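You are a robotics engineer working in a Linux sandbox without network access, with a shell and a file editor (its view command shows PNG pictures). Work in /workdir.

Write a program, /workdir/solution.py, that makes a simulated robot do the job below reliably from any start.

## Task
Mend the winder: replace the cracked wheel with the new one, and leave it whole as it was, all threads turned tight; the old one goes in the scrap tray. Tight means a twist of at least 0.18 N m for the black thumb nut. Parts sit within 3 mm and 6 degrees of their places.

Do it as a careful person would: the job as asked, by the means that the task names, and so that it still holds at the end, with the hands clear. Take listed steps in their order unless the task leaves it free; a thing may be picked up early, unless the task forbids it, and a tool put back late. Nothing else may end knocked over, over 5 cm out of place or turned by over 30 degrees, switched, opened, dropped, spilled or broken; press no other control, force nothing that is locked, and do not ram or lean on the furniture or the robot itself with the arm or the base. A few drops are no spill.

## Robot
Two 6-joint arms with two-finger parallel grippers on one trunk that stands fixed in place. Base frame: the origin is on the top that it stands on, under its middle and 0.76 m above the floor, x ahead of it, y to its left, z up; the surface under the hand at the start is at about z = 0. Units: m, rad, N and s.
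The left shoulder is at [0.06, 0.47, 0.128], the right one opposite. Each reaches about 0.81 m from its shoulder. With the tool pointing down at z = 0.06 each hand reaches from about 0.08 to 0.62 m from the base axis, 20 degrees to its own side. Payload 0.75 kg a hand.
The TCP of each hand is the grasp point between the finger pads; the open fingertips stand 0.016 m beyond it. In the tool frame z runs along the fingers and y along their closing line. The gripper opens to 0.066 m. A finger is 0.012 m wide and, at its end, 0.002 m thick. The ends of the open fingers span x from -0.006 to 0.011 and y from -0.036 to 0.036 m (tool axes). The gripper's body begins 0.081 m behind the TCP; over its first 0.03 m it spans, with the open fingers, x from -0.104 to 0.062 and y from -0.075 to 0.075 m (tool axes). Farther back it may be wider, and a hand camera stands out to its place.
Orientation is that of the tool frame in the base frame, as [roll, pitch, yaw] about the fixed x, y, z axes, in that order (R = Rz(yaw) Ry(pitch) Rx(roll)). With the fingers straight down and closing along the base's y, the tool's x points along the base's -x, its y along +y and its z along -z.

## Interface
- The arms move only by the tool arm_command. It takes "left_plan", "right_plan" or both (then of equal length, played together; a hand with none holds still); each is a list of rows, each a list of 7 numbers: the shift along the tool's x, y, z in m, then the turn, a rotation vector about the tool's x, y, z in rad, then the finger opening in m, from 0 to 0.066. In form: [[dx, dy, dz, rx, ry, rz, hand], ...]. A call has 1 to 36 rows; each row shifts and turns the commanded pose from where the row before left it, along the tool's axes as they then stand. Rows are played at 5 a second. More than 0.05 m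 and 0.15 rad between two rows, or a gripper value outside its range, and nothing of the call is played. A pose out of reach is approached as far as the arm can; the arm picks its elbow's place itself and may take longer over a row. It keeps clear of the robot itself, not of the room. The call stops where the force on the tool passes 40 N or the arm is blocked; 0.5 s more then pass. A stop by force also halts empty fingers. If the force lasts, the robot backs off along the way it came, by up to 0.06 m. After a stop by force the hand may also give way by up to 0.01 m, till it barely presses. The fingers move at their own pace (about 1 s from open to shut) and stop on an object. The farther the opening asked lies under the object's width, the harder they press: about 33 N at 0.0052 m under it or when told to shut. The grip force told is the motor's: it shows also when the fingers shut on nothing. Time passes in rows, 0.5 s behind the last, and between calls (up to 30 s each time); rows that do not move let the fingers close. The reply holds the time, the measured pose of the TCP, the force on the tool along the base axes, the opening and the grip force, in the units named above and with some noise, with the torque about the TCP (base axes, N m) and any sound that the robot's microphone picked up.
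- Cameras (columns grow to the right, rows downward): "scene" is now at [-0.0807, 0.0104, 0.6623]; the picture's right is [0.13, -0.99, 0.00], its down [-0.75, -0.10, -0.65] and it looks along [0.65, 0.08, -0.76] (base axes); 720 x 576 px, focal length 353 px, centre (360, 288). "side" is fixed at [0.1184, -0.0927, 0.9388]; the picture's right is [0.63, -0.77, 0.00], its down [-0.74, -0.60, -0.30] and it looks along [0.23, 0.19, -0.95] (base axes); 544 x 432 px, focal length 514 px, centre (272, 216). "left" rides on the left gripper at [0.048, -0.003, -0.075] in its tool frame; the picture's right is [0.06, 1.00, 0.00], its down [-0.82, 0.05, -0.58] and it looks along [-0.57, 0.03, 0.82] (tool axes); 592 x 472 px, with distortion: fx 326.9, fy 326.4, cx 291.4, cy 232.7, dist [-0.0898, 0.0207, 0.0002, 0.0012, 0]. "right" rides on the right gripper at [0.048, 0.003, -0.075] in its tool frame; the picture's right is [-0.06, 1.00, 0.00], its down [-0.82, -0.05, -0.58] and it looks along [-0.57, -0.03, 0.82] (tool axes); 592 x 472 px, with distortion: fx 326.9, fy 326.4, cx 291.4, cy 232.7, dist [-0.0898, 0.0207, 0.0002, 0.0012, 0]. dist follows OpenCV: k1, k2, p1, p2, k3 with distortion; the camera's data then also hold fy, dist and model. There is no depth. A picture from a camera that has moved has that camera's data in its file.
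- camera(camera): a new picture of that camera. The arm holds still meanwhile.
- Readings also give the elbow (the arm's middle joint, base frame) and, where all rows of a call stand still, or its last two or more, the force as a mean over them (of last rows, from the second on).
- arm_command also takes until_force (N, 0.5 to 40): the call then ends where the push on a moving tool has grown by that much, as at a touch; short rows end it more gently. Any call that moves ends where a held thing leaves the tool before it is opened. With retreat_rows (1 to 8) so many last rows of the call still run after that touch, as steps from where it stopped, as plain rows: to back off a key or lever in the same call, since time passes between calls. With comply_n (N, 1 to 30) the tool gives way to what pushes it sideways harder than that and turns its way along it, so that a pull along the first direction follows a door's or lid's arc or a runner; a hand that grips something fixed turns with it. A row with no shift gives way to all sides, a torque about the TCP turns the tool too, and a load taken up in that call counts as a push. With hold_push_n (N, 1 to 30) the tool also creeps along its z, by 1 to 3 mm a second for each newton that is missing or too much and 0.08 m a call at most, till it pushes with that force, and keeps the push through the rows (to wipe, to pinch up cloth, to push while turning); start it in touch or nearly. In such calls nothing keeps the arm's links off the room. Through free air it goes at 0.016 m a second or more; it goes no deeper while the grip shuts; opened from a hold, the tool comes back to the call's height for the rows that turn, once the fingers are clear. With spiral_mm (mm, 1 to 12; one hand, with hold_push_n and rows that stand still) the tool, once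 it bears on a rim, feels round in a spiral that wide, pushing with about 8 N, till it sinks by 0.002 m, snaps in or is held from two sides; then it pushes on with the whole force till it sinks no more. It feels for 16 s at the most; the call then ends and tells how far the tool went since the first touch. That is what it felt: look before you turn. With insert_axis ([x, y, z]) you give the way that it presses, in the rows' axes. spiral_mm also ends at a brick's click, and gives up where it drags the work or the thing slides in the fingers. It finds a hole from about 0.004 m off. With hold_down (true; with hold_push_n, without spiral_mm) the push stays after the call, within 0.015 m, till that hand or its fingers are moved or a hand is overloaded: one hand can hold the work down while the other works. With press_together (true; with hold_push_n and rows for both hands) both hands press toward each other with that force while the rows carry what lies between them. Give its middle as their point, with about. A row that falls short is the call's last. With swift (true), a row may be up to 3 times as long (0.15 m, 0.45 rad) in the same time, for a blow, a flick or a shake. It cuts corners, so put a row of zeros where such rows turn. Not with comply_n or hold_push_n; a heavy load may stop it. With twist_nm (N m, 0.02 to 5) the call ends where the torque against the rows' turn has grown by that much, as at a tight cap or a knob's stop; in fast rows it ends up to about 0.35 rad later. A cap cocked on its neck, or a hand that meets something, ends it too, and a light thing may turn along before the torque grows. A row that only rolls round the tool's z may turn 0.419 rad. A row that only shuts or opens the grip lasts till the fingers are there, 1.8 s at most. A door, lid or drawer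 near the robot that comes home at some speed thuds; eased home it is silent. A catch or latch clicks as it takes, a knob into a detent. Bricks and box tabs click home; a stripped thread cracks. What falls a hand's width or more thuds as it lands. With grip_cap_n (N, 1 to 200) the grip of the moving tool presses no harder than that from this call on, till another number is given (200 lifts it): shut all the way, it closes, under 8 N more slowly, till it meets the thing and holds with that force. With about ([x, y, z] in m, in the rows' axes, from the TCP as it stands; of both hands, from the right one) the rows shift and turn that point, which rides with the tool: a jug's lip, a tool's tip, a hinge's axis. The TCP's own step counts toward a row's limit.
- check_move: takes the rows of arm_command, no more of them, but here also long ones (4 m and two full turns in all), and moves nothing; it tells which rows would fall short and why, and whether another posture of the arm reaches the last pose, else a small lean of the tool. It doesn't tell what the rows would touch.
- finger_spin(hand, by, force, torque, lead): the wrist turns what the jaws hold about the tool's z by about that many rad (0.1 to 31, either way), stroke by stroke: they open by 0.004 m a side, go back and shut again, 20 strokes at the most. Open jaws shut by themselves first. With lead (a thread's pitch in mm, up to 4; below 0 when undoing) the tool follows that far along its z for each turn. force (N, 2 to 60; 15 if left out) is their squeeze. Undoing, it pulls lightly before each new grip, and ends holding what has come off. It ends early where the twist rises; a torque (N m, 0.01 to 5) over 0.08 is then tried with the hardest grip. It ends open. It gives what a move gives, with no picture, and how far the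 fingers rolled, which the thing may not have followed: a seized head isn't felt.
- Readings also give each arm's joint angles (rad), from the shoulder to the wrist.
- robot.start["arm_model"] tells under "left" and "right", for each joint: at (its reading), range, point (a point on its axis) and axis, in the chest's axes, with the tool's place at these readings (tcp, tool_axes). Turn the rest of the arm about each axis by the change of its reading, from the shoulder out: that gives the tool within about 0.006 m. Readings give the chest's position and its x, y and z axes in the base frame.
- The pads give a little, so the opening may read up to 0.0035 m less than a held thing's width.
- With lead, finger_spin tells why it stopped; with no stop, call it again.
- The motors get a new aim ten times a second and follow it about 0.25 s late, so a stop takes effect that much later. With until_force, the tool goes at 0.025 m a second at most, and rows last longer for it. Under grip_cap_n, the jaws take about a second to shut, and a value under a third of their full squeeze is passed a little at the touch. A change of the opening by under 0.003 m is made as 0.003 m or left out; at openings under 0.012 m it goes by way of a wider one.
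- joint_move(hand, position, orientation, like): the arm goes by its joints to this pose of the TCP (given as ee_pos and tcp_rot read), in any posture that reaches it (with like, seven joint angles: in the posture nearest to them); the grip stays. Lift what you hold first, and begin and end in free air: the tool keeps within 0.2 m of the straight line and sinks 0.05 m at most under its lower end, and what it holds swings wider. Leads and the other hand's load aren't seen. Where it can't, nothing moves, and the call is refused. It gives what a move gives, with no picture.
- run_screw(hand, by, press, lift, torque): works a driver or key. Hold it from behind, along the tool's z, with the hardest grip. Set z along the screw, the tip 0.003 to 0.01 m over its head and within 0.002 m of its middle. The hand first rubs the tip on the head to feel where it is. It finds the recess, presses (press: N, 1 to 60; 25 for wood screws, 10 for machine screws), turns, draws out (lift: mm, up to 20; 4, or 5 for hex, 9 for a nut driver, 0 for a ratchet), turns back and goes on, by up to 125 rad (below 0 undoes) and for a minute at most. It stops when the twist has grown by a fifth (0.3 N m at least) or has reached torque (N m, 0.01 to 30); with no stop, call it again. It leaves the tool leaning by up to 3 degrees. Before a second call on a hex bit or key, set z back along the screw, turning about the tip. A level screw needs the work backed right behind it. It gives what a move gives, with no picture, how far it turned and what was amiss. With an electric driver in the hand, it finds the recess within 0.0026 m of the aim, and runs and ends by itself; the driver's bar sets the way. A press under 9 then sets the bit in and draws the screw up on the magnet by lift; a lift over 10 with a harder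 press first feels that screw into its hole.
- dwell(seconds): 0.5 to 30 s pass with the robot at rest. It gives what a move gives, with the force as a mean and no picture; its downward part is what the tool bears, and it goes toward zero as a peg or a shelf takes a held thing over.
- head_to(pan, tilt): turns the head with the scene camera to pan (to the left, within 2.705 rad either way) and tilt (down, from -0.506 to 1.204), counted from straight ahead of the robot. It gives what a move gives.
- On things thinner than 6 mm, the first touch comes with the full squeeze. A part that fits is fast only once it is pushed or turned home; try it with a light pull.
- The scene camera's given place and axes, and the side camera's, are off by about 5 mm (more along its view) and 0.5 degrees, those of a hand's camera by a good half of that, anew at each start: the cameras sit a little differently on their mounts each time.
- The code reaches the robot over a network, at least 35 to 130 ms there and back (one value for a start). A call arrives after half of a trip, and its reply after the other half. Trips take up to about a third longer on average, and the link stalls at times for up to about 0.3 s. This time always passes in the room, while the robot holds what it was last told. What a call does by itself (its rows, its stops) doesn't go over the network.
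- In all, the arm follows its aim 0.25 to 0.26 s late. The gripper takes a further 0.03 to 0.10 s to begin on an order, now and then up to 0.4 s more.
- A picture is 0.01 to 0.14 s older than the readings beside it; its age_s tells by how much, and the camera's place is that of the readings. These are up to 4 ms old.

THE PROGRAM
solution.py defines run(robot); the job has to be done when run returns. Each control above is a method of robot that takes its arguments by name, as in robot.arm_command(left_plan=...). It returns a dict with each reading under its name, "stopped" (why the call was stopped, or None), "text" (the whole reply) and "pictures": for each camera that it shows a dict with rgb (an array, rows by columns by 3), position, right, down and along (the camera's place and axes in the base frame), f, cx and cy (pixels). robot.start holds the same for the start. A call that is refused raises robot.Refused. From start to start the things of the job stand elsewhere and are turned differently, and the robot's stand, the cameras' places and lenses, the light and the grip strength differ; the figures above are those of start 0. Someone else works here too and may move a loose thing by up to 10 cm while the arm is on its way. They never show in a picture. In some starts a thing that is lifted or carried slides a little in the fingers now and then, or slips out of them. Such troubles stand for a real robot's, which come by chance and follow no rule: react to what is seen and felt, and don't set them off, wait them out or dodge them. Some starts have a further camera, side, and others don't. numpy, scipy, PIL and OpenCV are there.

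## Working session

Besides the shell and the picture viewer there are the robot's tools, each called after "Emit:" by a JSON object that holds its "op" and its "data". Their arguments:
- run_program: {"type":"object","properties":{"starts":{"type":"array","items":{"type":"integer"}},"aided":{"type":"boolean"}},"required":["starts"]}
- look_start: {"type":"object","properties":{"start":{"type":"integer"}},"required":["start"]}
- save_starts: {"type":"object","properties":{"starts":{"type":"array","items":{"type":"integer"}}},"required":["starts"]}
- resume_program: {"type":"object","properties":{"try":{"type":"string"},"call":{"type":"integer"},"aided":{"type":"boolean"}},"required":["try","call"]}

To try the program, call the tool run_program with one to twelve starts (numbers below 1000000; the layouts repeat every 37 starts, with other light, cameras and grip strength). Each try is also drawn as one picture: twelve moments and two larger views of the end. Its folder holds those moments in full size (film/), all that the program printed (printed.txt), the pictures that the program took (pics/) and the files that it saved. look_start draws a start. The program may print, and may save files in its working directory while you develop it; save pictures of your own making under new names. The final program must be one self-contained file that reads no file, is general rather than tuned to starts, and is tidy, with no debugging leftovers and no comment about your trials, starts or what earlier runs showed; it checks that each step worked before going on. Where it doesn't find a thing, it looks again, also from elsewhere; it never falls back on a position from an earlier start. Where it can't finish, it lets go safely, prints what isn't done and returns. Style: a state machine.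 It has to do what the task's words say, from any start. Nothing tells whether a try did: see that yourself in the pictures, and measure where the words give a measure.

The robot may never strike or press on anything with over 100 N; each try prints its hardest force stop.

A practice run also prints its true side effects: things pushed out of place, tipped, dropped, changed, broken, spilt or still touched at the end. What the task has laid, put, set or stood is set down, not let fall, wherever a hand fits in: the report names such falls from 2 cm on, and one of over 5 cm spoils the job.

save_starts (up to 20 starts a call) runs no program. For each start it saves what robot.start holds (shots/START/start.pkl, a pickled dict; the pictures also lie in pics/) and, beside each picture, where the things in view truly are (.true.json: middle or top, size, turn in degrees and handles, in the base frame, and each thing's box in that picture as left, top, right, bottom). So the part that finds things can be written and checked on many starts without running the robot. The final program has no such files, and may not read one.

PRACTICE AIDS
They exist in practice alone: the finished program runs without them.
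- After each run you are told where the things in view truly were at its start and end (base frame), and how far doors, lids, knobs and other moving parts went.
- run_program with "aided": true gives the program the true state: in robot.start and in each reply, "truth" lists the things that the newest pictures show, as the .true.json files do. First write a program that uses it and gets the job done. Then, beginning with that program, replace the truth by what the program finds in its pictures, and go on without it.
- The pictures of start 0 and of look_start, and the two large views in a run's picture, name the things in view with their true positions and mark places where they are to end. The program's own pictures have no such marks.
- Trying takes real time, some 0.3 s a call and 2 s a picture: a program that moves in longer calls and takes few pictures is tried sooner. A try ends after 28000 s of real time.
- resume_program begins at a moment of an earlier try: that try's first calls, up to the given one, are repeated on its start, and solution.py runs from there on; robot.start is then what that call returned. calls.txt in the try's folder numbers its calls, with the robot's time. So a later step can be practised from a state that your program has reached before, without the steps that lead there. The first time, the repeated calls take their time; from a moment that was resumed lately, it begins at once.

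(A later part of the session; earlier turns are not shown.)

Emit:
{"op": "run_program", "data": {"starts": [0,5,11]}}

```text
start 0: the program ran to its end; ended at 974 s after 484 calls; force stops 0; side effects: none; picture: runs/014_start0/film.png
truly, at the start (base frame, m): crank wheel middle [0.315, 0.061, 0.047], turned -90.0 degrees; winder spindle middle [0.315, -0.033, 0.046], turned -90.0 degrees; teal bobbin middle [0.315, -0.033, 0.056], turned -90.0 degrees; teal cotton reel middle [0.315, -0.088, 0.046], turned -90.0 degrees; new wheel middle [0.295, -0.185, 0.022], turned -90.0 degrees; steel bridge middle [0.315, 0.0, 0.056], turned -90.0 degrees; black thumb nut middle [0.274, 0.0, 0.067], turned -90.0 degrees; black thumb nut middle [0.356, 0.0, 0.067], turned -90.0 degrees; cracked wheel middle [0.315, 0.0, 0.039], turned -90.0 degrees; scrap tray top [0.32, 0.195, 0.013], turned -90.0 degrees; scrap tray middle [0.32, 0.195, 0.02], turned -90.0 degrees; bobbin winder middle [0.315, 0.0, 0.042], turned -90.0 degrees; beige work board middle [0.34, 0.0, 0.012], turned -90.0 degrees; leaflet middle [0.63, -0.071, 0.133], turned -103.0 degrees; wrist strap middle [0.276, -0.43, 0.002]; charging cable plug middle [0.325, -0.448, 0.003], turned -54.0 degrees
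truly, at the end (base frame, m): crank wheel middle [0.327, 0.061, 0.047], turned -87.0 degrees; winder spindle middle [0.33, -0.032, 0.046], turned -89.0 degrees; teal bobbin middle [0.33, -0.032, 0.056], turned -89.0 degrees; teal cotton reel middle [0.331, -0.087, 0.046], turned -89.0 degrees; new wheel middle [0.329, 0.001, 0.039], turned 69.0 degrees; steel bridge middle [0.33, 0.001, 0.056], turned 90.0 degrees; black thumb nut middle [0.288, 0.0, 0.067], turned 32.0 degrees; black thumb nut middle [0.37, 0.002, 0.067], turned -167.0 degrees; cracked wheel middle [0.313, 0.195, 0.026], turned 0.0 degrees; scrap tray top [0.32, 0.195, 0.013], turned -90.0 degrees; wrist strap middle [0.276, -0.43, 0.002]; charging cable plug middle [0.325, -0.448, 0.003], turned -54.0 degrees; power bank middle [0.361, -0.515, 0.012], turned -101.0 degrees; scrap tray middle [0.32, 0.195, 0.02], turned -90.0 degrees; handwritten list middle [0.394, 0.477, 0.0], its own corners [[0.267, 0.491, 0.0], [0.338, 0.362, 0.0], [0.522, 0.462, 0.0], [0.451, 0.592, 0.0]], 100% lying open; charging cable middle [0.465, -0.509, 0.014]
Setback in screw_nuts: the fingers did not close on the far nut.
Setback in screw_nuts: the fingers did not close on the far nut.
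The far nut is tight: 0.36 N m as read.
The near nut is tight: 0.44 N m as read.
The winder is mended and the cracked wheel lies in the scrap tray.

start 5: the program ran to its end; ended at 734 s after 380 calls; force stops 0; side effects: none; picture: runs/014_start5/film.png
truly, at the start (base frame, m): crank wheel middle [0.265, 0.061, 0.047], turned -90.0 degrees; winder spindle middle [0.265, -0.033, 0.046], turned -90.0 degrees; teal bobbin middle [0.265, -0.033, 0.056], turned -90.0 degrees; teal cotton reel middle [0.265, -0.088, 0.046], turned -90.0 degrees; new wheel middle [0.245, -0.185, 0.022], turned -90.0 degrees; steel bridge middle [0.265, 0.0, 0.056], turned -90.0 degrees; black thumb nut middle [0.224, 0.0, 0.067], turned -90.0 degrees; black thumb nut middle [0.306, 0.0, 0.067], turned -90.0 degrees; cracked wheel middle [0.265, 0.0, 0.039], turned -90.0 degrees; scrap tray top [0.27, 0.195, 0.013], turned -90.0 degrees; bobbin winder middle [0.265, 0.0, 0.042], turned -90.0 degrees; beige work board middle [0.29, 0.0, 0.012], turned -90.0 degrees; scrap tray middle [0.27, 0.195, 0.02], turned -90.0 degrees; leaflet middle [0.58, -0.09, 0.133], turned -96.0 degrees; bottle cap middle [0.609, 0.355, 0.185], turned -78.0 degrees; crumpled tissue middle [0.568, 0.271, 0.008], its own corners [[0.56, 0.295, 0.0], [0.55, 0.259, 0.0], [0.576, 0.251, 0.0], [0.591, 0.287, 0.0]], 56% lying open
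truly, at the end (base frame, m): crank wheel middle [0.303, 0.066, 0.047], turned -94.0 degrees; winder spindle middle [0.295, -0.027, 0.046], turned -95.0 degrees; teal bobbin middle [0.295, -0.027, 0.056], turned -95.0 degrees; teal cotton reel middle [0.29, -0.082, 0.046], turned -95.0 degrees; new wheel middle [0.299, 0.005, 0.039], turned 62.0 degrees; steel bridge middle [0.298, 0.006, 0.056], turned 85.0 degrees; black thumb nut middle [0.345, 0.125, 0.016], turned -41.0 degrees; black thumb nut middle [0.339, 0.002, 0.067], turned -139.0 degrees; cracked wheel middle [0.263, 0.198, 0.026], turned 0.0 degrees; scrap tray top [0.27, 0.195, 0.013], turned -90.0 degrees; bobbin winder middle [0.298, 0.005, 0.042], turned -95.0 degrees; beige work board middle [0.29, 0.0, 0.012], turned -90.0 degrees; scrap tray middle [0.27, 0.195, 0.02], turned -90.0 degrees; leaflet middle [0.58, -0.09, 0.133], turned -96.0 degrees; handwritten list middle [0.344, 0.477, 0.0], its own corners [[0.217, 0.491, 0.0], [0.288, 0.362, 0.0], [0.472, 0.462, 0.0], [0.401, 0.592, 0.0]], 100% lying open; crumpled tissue middle [0.568, 0.271, 0.008], its own corners [[0.56, 0.295, 0.0], [0.55, 0.259, 0.0], [0.576, 0.251, 0.0], [0.591, 0.287, 0.0]], 56% lying open
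truly, parts that move: blue door tag turns from -35 (shut) to 35 (open) degrees: -0 at the start, -0 to -0 on the way, -0 at the end
Setback in screw_nuts: the fingers did not close on the far nut.
Setback in screw_nuts: the fingers did not close on the far nut.
Setback in screw_nuts: the fingers did not close on the far nut.
Setback in screw_nuts: the fingers did not close on the far nut.
Giving up.

start 11: the program ran to its end; ended at 872 s after 436 calls; force stops 0; side effects: bw nut1 is still touched; picture: runs/014_start11/film.png
truly, at the start (base frame, m): crank wheel middle [0.315, 0.161, 0.047], turned -90.0 degrees; winder spindle middle [0.315, 0.067, 0.046], turned -90.0 degrees; teal bobbin middle [0.315, 0.067, 0.056], turned -90.0 degrees; teal cotton reel middle [0.315, 0.012, 0.046], turned -90.0 degrees; new wheel middle [0.295, -0.085, 0.022], turned -90.0 degrees; steel bridge middle [0.315, 0.1, 0.056], turned -90.0 degrees; black thumb nut middle [0.274, 0.1, 0.067], turned -90.0 degrees; black thumb nut middle [0.356, 0.1, 0.067], turned -90.0 degrees; cracked wheel middle [0.315, 0.1, 0.039], turned -90.0 degrees; scrap tray top [0.32, 0.295, 0.013], turned -90.0 degrees; bobbin winder middle [0.315, 0.1, 0.042], turned -90.0 degrees; beige work board middle [0.34, 0.1, 0.012], turned -90.0 degrees; scrap tray middle [0.32, 0.295, 0.02], turned -90.0 degrees; wrist strap middle [0.276, -0.33, 0.002]; leaflet middle [0.662, 0.035, 0.133], turned -83.0 degrees; charging cable plug middle [0.325, -0.348, 0.003], turned -54.0 degrees
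truly, at the end (base frame, m): crank wheel middle [0.329, 0.162, 0.047], turned -94.0 degrees; winder spindle middle [0.322, 0.069, 0.046], turned -95.0 degrees; teal bobbin middle [0.322, 0.07, 0.056], turned -95.0 degrees; teal cotton reel middle [0.318, 0.015, 0.046], turned -95.0 degrees; new wheel middle [0.325, 0.102, 0.039], turned -73.0 degrees; steel bridge middle [0.326, 0.102, 0.056], turned -94.0 degrees; black thumb nut middle [0.229, 0.152, 0.016], turned 92.0 degrees; black thumb nut middle [0.366, 0.099, 0.067], turned 8.0 degrees; cracked wheel middle [0.313, 0.296, 0.026], turned 1.0 degrees; scrap tray top [0.32, 0.295, 0.013], turned -90.0 degrees; bobbin winder middle [0.325, 0.102, 0.042], turned -94.0 degrees; beige work board middle [0.34, 0.1, 0.012], turned -90.0 degrees; scrap tray middle [0.32, 0.295, 0.02], turned -90.0 degrees; wrist strap middle [0.276, -0.33, 0.002]; charging cable plug middle [0.325, -0.348, 0.003], turned -54.0 degrees; power bank middle [0.361, -0.415, 0.012], turned -101.0 degrees
Setback in screw_nuts: the fingers did not close on the far nut.
Setback in screw_nuts: the fingers did not close on the far nut.
Setback in screw_nuts: the fingers did not close on the far nut.
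Setback in screw_nuts: the fingers did not close on the far nut.
Giving up.
```

```bash
cd /workdir; cut -c1-170 runs/014_start0/trace.txt | awk '/===== screw_nuts/{f=1} f' | head -75
```

```text
 247   479 ===== screw_nuts
 247   479 rest right
 248   484  !! arm_command None ["right joints allow a turn about the tool's z of: [2.443, -3.491]"]
 248   484 approach left far nut
 249   489  !! arm_command None ["left joints allow a turn about the tool's z of: [5.585, -0.349]"]
 250   489  look 1.00/32 jump [-0.1 -0.  -0. ] tip [-85.  132.2  84.7] yaw 1.57 tilt 0.8 gap 35.6
 250   489  sight: far nut True 0.80/52 [-82.  128.1   8.3]/1.57 from [-82.1 128.3   8.2]/1.57
 251   491  !! arm_command None ["left joints allow a turn about the tool's z of: [5.585, -0.349]"]
 252   491  look 1.00/18 jump [0. 0. 0.] tip [-84.3 131.4  30.4] yaw 1.57 tilt 0.3 gap 35.6
 252   491  sight: far nut True 0.86/77 [-82.1 128.1   8.3]/1.57 from [-82.  128.1   8.3]/1.57
 253   492  !! arm_command None ["left joints allow a turn about the tool's z of: [5.585, -0.349]"]
 253   492  line_up: 1 calls miss [0.1 0.9] h 13.7
 254   492  look 0.97/29 jump [0. 0. 0.] tip [-80.4 125.9  27.4] yaw 1.57 tilt 2.2 gap 35.6
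 254   492  sight: far nut True 0.84/75 [-82.  128.1   8.2]/1.57 from [-82.1 128.1   8.3]/1.57
 255   495  !! arm_command None ["left joints allow a turn about the tool's z of: [5.585, -0.349]"]
 255   495  sink: to 13.7 at [-82.5 130.5  14.4]
 256   496 !! arm_command None ["left joints allow a turn about the tool's z of: [5.585, -0.349]"]
 256   496 close: tip [-82.3 130.2  14.5] yaw 1.57 tilt 0.2 gap 25.0 roll -2.67 M -0.02
 256   496 carry_off left far nut
 257   501  !! arm_command None ["left joints allow a turn about the tool's z of: [5.585, -0.349]"]
 258   501  look 1.00/67 1.00/67 0.98/51 jump [ 0.1  0.2 -0.1] tip [-81.9 130.6  95.5] yaw 1.57 tilt 0.3 gap 25.0 held [0.  0.1 0.6] [-0.2  0.1  0. ]
 258   501 free_place: [-84.   0.   9.]/-0.00
 259   509 !! arm_command None ["left joints allow a turn about the tool's z of: [1.571, -4.363]"]
 260   511 !! arm_command None ["left joints allow a turn about the tool's z of: [1.047, -4.887]"]
 260   511 set_down far nut [-84.   0.   9.]/3.14
 261   514  !! arm_command None ["left joints allow a turn about the tool's z of: [1.047, -4.887]"]
 262   514  look 1.00/67 1.00/67 0.90/26 jump [0. 0. 0.] tip [-86.9   0.2  26.5] yaw 3.14 tilt 0.4 gap 25.0 held [0.1 0.1 0.4] [-0.2  0.2  0. ]
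 263   516  !! arm_command None ["left joints allow a turn about the tool's z of: [1.047, -4.887]"]
 263   516  sink: to 9.0 at [-86.2   3.2   8.7]
 263   516  let_go far nut
 264   517   !! arm_command None ["left joints allow a turn about the tool's z of: [1.047, -4.887]"]
 265   519   !! arm_command None ["left joints allow a turn about the tool's z of: [1.047, -4.887]"]
 266   521  !! arm_command None ["left joints allow a turn about the tool's z of: [1.047, -4.887]"]
 267   521  look 0.79/33 jump [ 0.3 -0.1 -0. ] tip [-87.8   3.9  40.7] yaw 3.14 tilt 2.5 gap 36.0
 267   521  sight: far nut True 0.76/64 [-85.2   3.1   9.2]/3.14 from [-86.2   3.2   8.7]/3.14
 267   521 approach left far nut
 268   525  !! arm_command None ["left joints allow a turn about the tool's z of: [1.047, -4.887]"]
 269   526  !! arm_command None ["left joints allow a turn about the tool's z of: [1.047, -4.887]"]
 270   526  look 0.74/81 jump [ 0.2 -0.2  0.2] tip [-86.4   2.5  87.7] yaw -3.14 tilt 0.1 gap 36.0
 270   526  sight: far nut True 0.71/45 [-85.2   2.9   9.2]/-3.14 from [-85.2   3.1   9.2]/3.14
 271   528  !! arm_command None ["left joints allow a turn about the tool's z of: [1.047, -4.887]"]
 272   528  look 0.91/31 jump [ 0.  0. -0.] tip [-86.9   3.7  31.8] yaw 3.14 tilt 0.2 gap 36.0
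 272   528  sight: far nut True 0.78/69 [-85.1   2.8   9.4]/-3.14 from [-85.2   2.9   9.2]/-3.14
 273   530  !! arm_command None ["left joints allow a turn about the tool's z of: [1.047, -4.887]"]
 273   530  line_up: 1 calls miss [0.3 0.4] h 13.9
 274   530  look 0.88/28 jump [0. 0. 0.] tip [-86.4  -0.4  28.8] yaw -3.14 tilt 1.6 gap 36.0
 274   530  sight: far nut True 0.78/71 [-85.    2.8   9.4]/3.14 from [-85.1   2.8   9.4]/-3.14
 275   532  !! arm_command None ["left joints allow a turn about the tool's z of: [1.047, -4.887]"]
 275   532  sink: to 14.9 at [-87.2   2.3  14.6]
 276   534 !! arm_command None ["left joints allow a turn about the tool's z of: [1.047, -4.887]"]
 276   534 close: tip [-87.2   2.2  14.8] yaw -3.14 tilt 0.2 gap 25.0 roll 1.92 M 0.0
 276   534 carry_off left far nut
 277   538  !! arm_command None ["left joints allow a turn about the tool's z of: [1.047, -4.887]"]
 278   538  look 0.98/64 0.98/64 0.82/89 jump [ 0.4 -0.3  0.3] tip [-86.6  -0.2  94.2] yaw -3.14 tilt 0.2 gap 25.0 held [-0.4  0.1  0.5] [-0.1  0.2  0. ]
 278   538 slip_on far nut
 279   545  !! arm_command None ["left joints allow a turn about the tool's z of: [4.014, -1.92]"]
 280   545  look 0.97/64 0.97/64 0.95/342 jump [-1.1 -0.1 -0.2] tip [40.3 -2.7 94.9] yaw -0.00 tilt 0.3 gap 25.0 held [-0.5  0.1  0.9] [-0.1  0.2 -0. ]
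 281   546  !! arm_command None ["left joints allow a turn about the tool's z of: [4.014, -1.92]"]
 282   546  look 0.97/64 0.97/64 0.94/305 jump [ 0.  -0.1 -0.1] tip [42.  -1.  88.9] yaw -0.00 tilt 0.0 gap 25.0 held [-0.4  0.1  0.7] [-0.1  0.2 -0. ]
 283   548  !! arm_command None ["left joints allow a turn about the tool's z of: [4.014, -1.92]"]
 284   550  !! arm_command None ["left joints allow a turn about the tool's z of: [4.014, -1.92]"]
 285   552  !! arm_command None ["left joints allow a turn about the tool's z of: [4.014, -1.92]"]
 285   552  line_up: 3 calls miss [0.  0.2] h 10.0
 286   554  !! arm_command None ["left joints allow a turn about the tool's z of: [4.014, -1.92]"]
 286   554  sink: to 73.0 at [42.  -1.9 72.8]
 287   558  !! arm_command None ["left joints allow a turn about the tool's z of: [4.014, -1.92]"]
 287   558  rub: 3 at [41.2  0.6 66.1]
 288   560 !! arm_command None ["left joints allow a turn about the tool's z of: [4.014, -1.92]"]
 288   560 sink: to 66.0 at [41.4  0.1 65.1]
 288   560 let_go far nut
 289   561  !! arm_command None ["left joints allow a turn about the tool's z of: [4.014, -1.92]"]
 290   563  !! arm_command None ["left joints allow a turn about the tool's z of: [4.014, -1.92]"]
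 290   563 screw_down left far nut
 291   564  !! arm_command None ["left joints allow a turn about the tool's z of: [4.014, -1.92]"]
 292   566  !! arm_command None ["left joints allow a turn about the tool's z of: [5.76, -0.175]"]
```

```bash
cd /workdir; cut -c1-160 runs/014_start0/trace.txt | awk '/===== screw_nuts/{exit} {print}' | grep -v "look" | head -100
```

```text
   0     0 ===== survey
   0     0 rest left
   1     4  !! arm_command None ["left joints allow a turn about the tool's z of: [3.665, -2.443]"]
   1     4 rest right
   2     8  !! arm_command None ["right joints allow a turn about the tool's z of: [2.443, -3.665]"]
   3     8 overview: 0.98/203 [314.8  -7.   -0.2]/-0.01
   3     8 candidates: new wheel ['[ -18. -184.    9.]/-0.00']
   3     8 candidates: scrap tray ['[  2. 194.   9.]/-0.00']
   3     8 ===== undo_nuts
   3     8 calibrate left
   4    17  !! arm_command None ["left joints allow a turn about the tool's z of: [4.014, -1.92]"]
   6    21  !! arm_command None ["left joints allow a turn about the tool's z of: [2.618, -3.316]"]
   8    25  !! arm_command None ["left joints allow a turn about the tool's z of: [4.014, -1.92]"]
   9    25 unscrew left far nut
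   9    25  approach left far nut
  10    27   !! arm_command None ["left joints allow a turn about the tool's z of: [4.014, -1.92]"]
  12    29   !! arm_command None ["left joints allow a turn about the tool's z of: [4.014, -1.92]"]
  13    30   !! arm_command None ["left joints allow a turn about the tool's z of: [4.014, -1.92]"]
  15    32   !! arm_command None ["left joints allow a turn about the tool's z of: [4.014, -1.92]"]
  16    34   !! arm_command None ["left joints allow a turn about the tool's z of: [4.014, -1.92]"]
  17    36   !! arm_command None ["left joints allow a turn about the tool's z of: [4.014, -1.92]"]
  18    38   !! arm_command None ["left joints allow a turn about the tool's z of: [4.014, -1.92]"]
  19    40   !! arm_command None ["left joints allow a turn about the tool's z of: [4.014, -1.92]"]
  20    43   !! arm_command None ["left joints allow a turn about the tool's z of: [4.014, -1.92]"]
  21    45   !! arm_command None ["left joints allow a turn about the tool's z of: [4.014, -1.92]"]
  21    45   line_up: 7 calls miss [0.6 0.5] h 12.3
  23    47   !! arm_command None ["left joints allow a turn about the tool's z of: [4.014, -1.92]"]
  23    47   sink: to 65.5 at [40.  -0.9 66.4]
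  24    48  !! arm_command None ["left joints allow a turn about the tool's z of: [4.014, -1.92]"]
  25    51  !! arm_command None ["left joints allow a turn about the tool's z of: [0.175, -5.76]"]
  26    53  !! arm_command None ["left joints allow a turn about the tool's z of: [0.175, -5.76]"]
  26    53  close: tip [41.7 -0.6 69.2] yaw 2.48 tilt 0.5 gap 25.9 roll 2.80 M -0.03
  27    57  !! arm_command None ["left joints allow a turn about the tool's z of: [5.76, -0.175]"]
  28    58  !! arm_command None ["left joints allow a turn about the tool's z of: [5.76, -0.175]"]
  29    59  !! arm_command None ["left joints allow a turn about the tool's z of: [5.76, -0.175]"]
  30    61  !! arm_command None ["left joints allow a turn about the tool's z of: [5.76, -0.175]"]
  31    63  !! arm_command None ["left joints allow a turn about the tool's z of: [5.76, -0.175]"]
  32    66  !! arm_command None ["left joints allow a turn about the tool's z of: [0.175, -5.76]"]
  33    68  !! arm_command None ["left joints allow a turn about the tool's z of: [0.175, -5.76]"]
  33    68  close: tip [40.3  0.5 64.4] yaw 2.48 tilt 0.1 gap 25.9 roll 2.80 M 0.05
  34    72  !! arm_command None ["left joints allow a turn about the tool's z of: [5.76, -0.175]"]
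  35    72  !! arm_command None ["left joints allow a turn about the tool's z of: [5.76, -0.175]"]
  36    74  !! arm_command None ["left joints allow a turn about the tool's z of: [5.76, -0.175]"]
  37    78  !! arm_command None ["left joints allow a turn about the tool's z of: [0.175, -5.76]"]
  38    79  !! arm_command None ["left joints allow a turn about the tool's z of: [0.175, -5.76]"]
  38    79  close: tip [41.6  0.1 73.7] yaw 2.48 tilt 0.7 gap 25.5 roll 2.80 M 0.03
  39    83  !! arm_command None ["left joints allow a turn about the tool's z of: [5.76, -0.175]"]
  40    84  !! arm_command None ["left joints allow a turn about the tool's z of: [5.76, -0.175]"]
  41    85  !! arm_command None ["left joints allow a turn about the tool's z of: [5.76, -0.175]"]
  42    87  !! arm_command None ["left joints allow a turn about the tool's z of: [5.76, -0.175]"]
  43    91  !! arm_command None ["left joints allow a turn about the tool's z of: [0.175, -5.76]"]
  44    92  !! arm_command None ["left joints allow a turn about the tool's z of: [0.175, -5.76]"]
  44    92  close: tip [41.9 -0.5 72. ] yaw 2.48 tilt 0.3 gap 24.9 roll 2.80 M 0.05
  45    96  !! arm_command None ["left joints allow a turn about the tool's z of: [5.76, -0.175]"]
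  46    97  !! arm_command None ["left joints allow a turn about the tool's z of: [5.76, -0.175]"]
  47    99  !! arm_command None ["left joints allow a turn about the tool's z of: [5.76, -0.175]"]
  48   101  !! arm_command None ["left joints allow a turn about the tool's z of: [5.76, -0.175]"]
  49   104  !! arm_command None ["left joints allow a turn about the tool's z of: [0.175, -5.76]"]
  50   106  !! arm_command None ["left joints allow a turn about the tool's z of: [0.175, -5.76]"]
  50   106  close: tip [41.2 -0.2 67.2] yaw 2.47 tilt 0.0 gap 25.0 roll 2.80 M -0.02
  51   110  !! arm_command None ["left joints allow a turn about the tool's z of: [5.76, -0.175]"]
  52   111  !! arm_command None ["left joints allow a turn about the tool's z of: [5.76, -0.175]"]
  53   112  !! arm_command None ["left joints allow a turn about the tool's z of: [5.76, -0.175]"]
  54   116  !! arm_command None ["left joints allow a turn about the tool's z of: [0.175, -5.76]"]
  55   117  !! arm_command None ["left joints allow a turn about the tool's z of: [0.175, -5.76]"]
  55   117  close: tip [41.6 -0.2 73.5] yaw 2.47 tilt 0.3 gap 25.1 roll 2.80 M -0.04
  56   121  !! arm_command None ["left joints allow a turn about the tool's z of: [5.76, -0.175]"]
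  57   122  !! arm_command None ["left joints allow a turn about the tool's z of: [5.76, -0.175]"]
  58   124  !! arm_command None ["left joints allow a turn about the tool's z of: [5.76, -0.175]"]
  59   125  !! arm_command None ["left joints allow a turn about the tool's z of: [5.76, -0.175]"]
  60   127  !! arm_command None ["left joints allow a turn about the tool's z of: [5.76, -0.175]"]
  61   128  !! arm_command None ["left joints allow a turn about the tool's z of: [5.76, -0.175]"]
  62   132  !! arm_command None ["left joints allow a turn about the tool's z of: [0.175, -5.76]"]
  63   134  !! arm_command None ["left joints allow a turn about the tool's z of: [0.175, -5.76]"]
  63   134  close: tip [41.3 -0.  72.3] yaw 2.48 tilt 0.3 gap 25.4 roll 2.80 M -0.01
  64   138  !! arm_command None ["left joints allow a turn about the tool's z of: [5.76, -0.175]"]
  64   138  carry_off left far nut
  65   140   !! arm_command None ["left joints allow a turn about the tool's z of: [5.76, -0.175]"]
  66   140 free_place: [-80. 124.   9.]/-0.00
  67   143 !! arm_command None ["left joints allow a turn about the tool's z of: [5.585, -0.349]"]
  67   143 set_down far nut [-80. 124.   9.]/1.57
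  68   146  !! arm_command None ["left joints allow a turn about the tool's z of: [5.585, -0.349]"]
  69   147  !! arm_command None ["left joints allow a turn about the tool's z of: [5.585, -0.349]"]
  71   150  !! arm_command None ["left joints allow a turn about the tool's z of: [5.585, -0.349]"]
  71   150  sink: to 9.0 at [-82.2 128.7   7.8]
  71   150  let_go far nut
  72   151   !! arm_command None ["left joints allow a turn about the tool's z of: [5.585, -0.349]"]
  73   153   !! arm_command None ["left joints allow a turn about the tool's z of: [5.585, -0.349]"]
  74   155  !! arm_command None ["left joints allow a turn about the tool's z of: [5.585, -0.349]"]
  75   155  sight: far nut True 0.81/64 [-82.1 128.3   8.2]/1.57 from [-82.2 128.7   7.8]/1.57
  75   155 unscrew left near nut
  75   155  approach left near nut
  76   158   !! arm_command None ["left joints allow a turn about the tool's z of: [5.585, -0.349]"]
  77   166   !! arm_command None ["left joints allow a turn about the tool's z of: [1.396, -4.538]"]
  78   168   !! arm_command None ["left joints allow a turn about the tool's z of: [1.047, -5.061]"]
  80   170   !! arm_command None ["left joints allow a turn about the tool's z of: [1.047, -5.061]"]
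  82   171   !! arm_command None ["left joints allow a turn about the tool's z of: [1.047, -5.061]"]
  83   173   !! arm_command None ["left joints allow a turn about the tool's z of: [1.047, -5.061]"]
  84   175   !! arm_command None ["left joints allow a turn about the tool's z of: [1.047, -5.061]"]
  84   175   line_up: 3 calls miss [-0.4 -0.8] h 12.6
```

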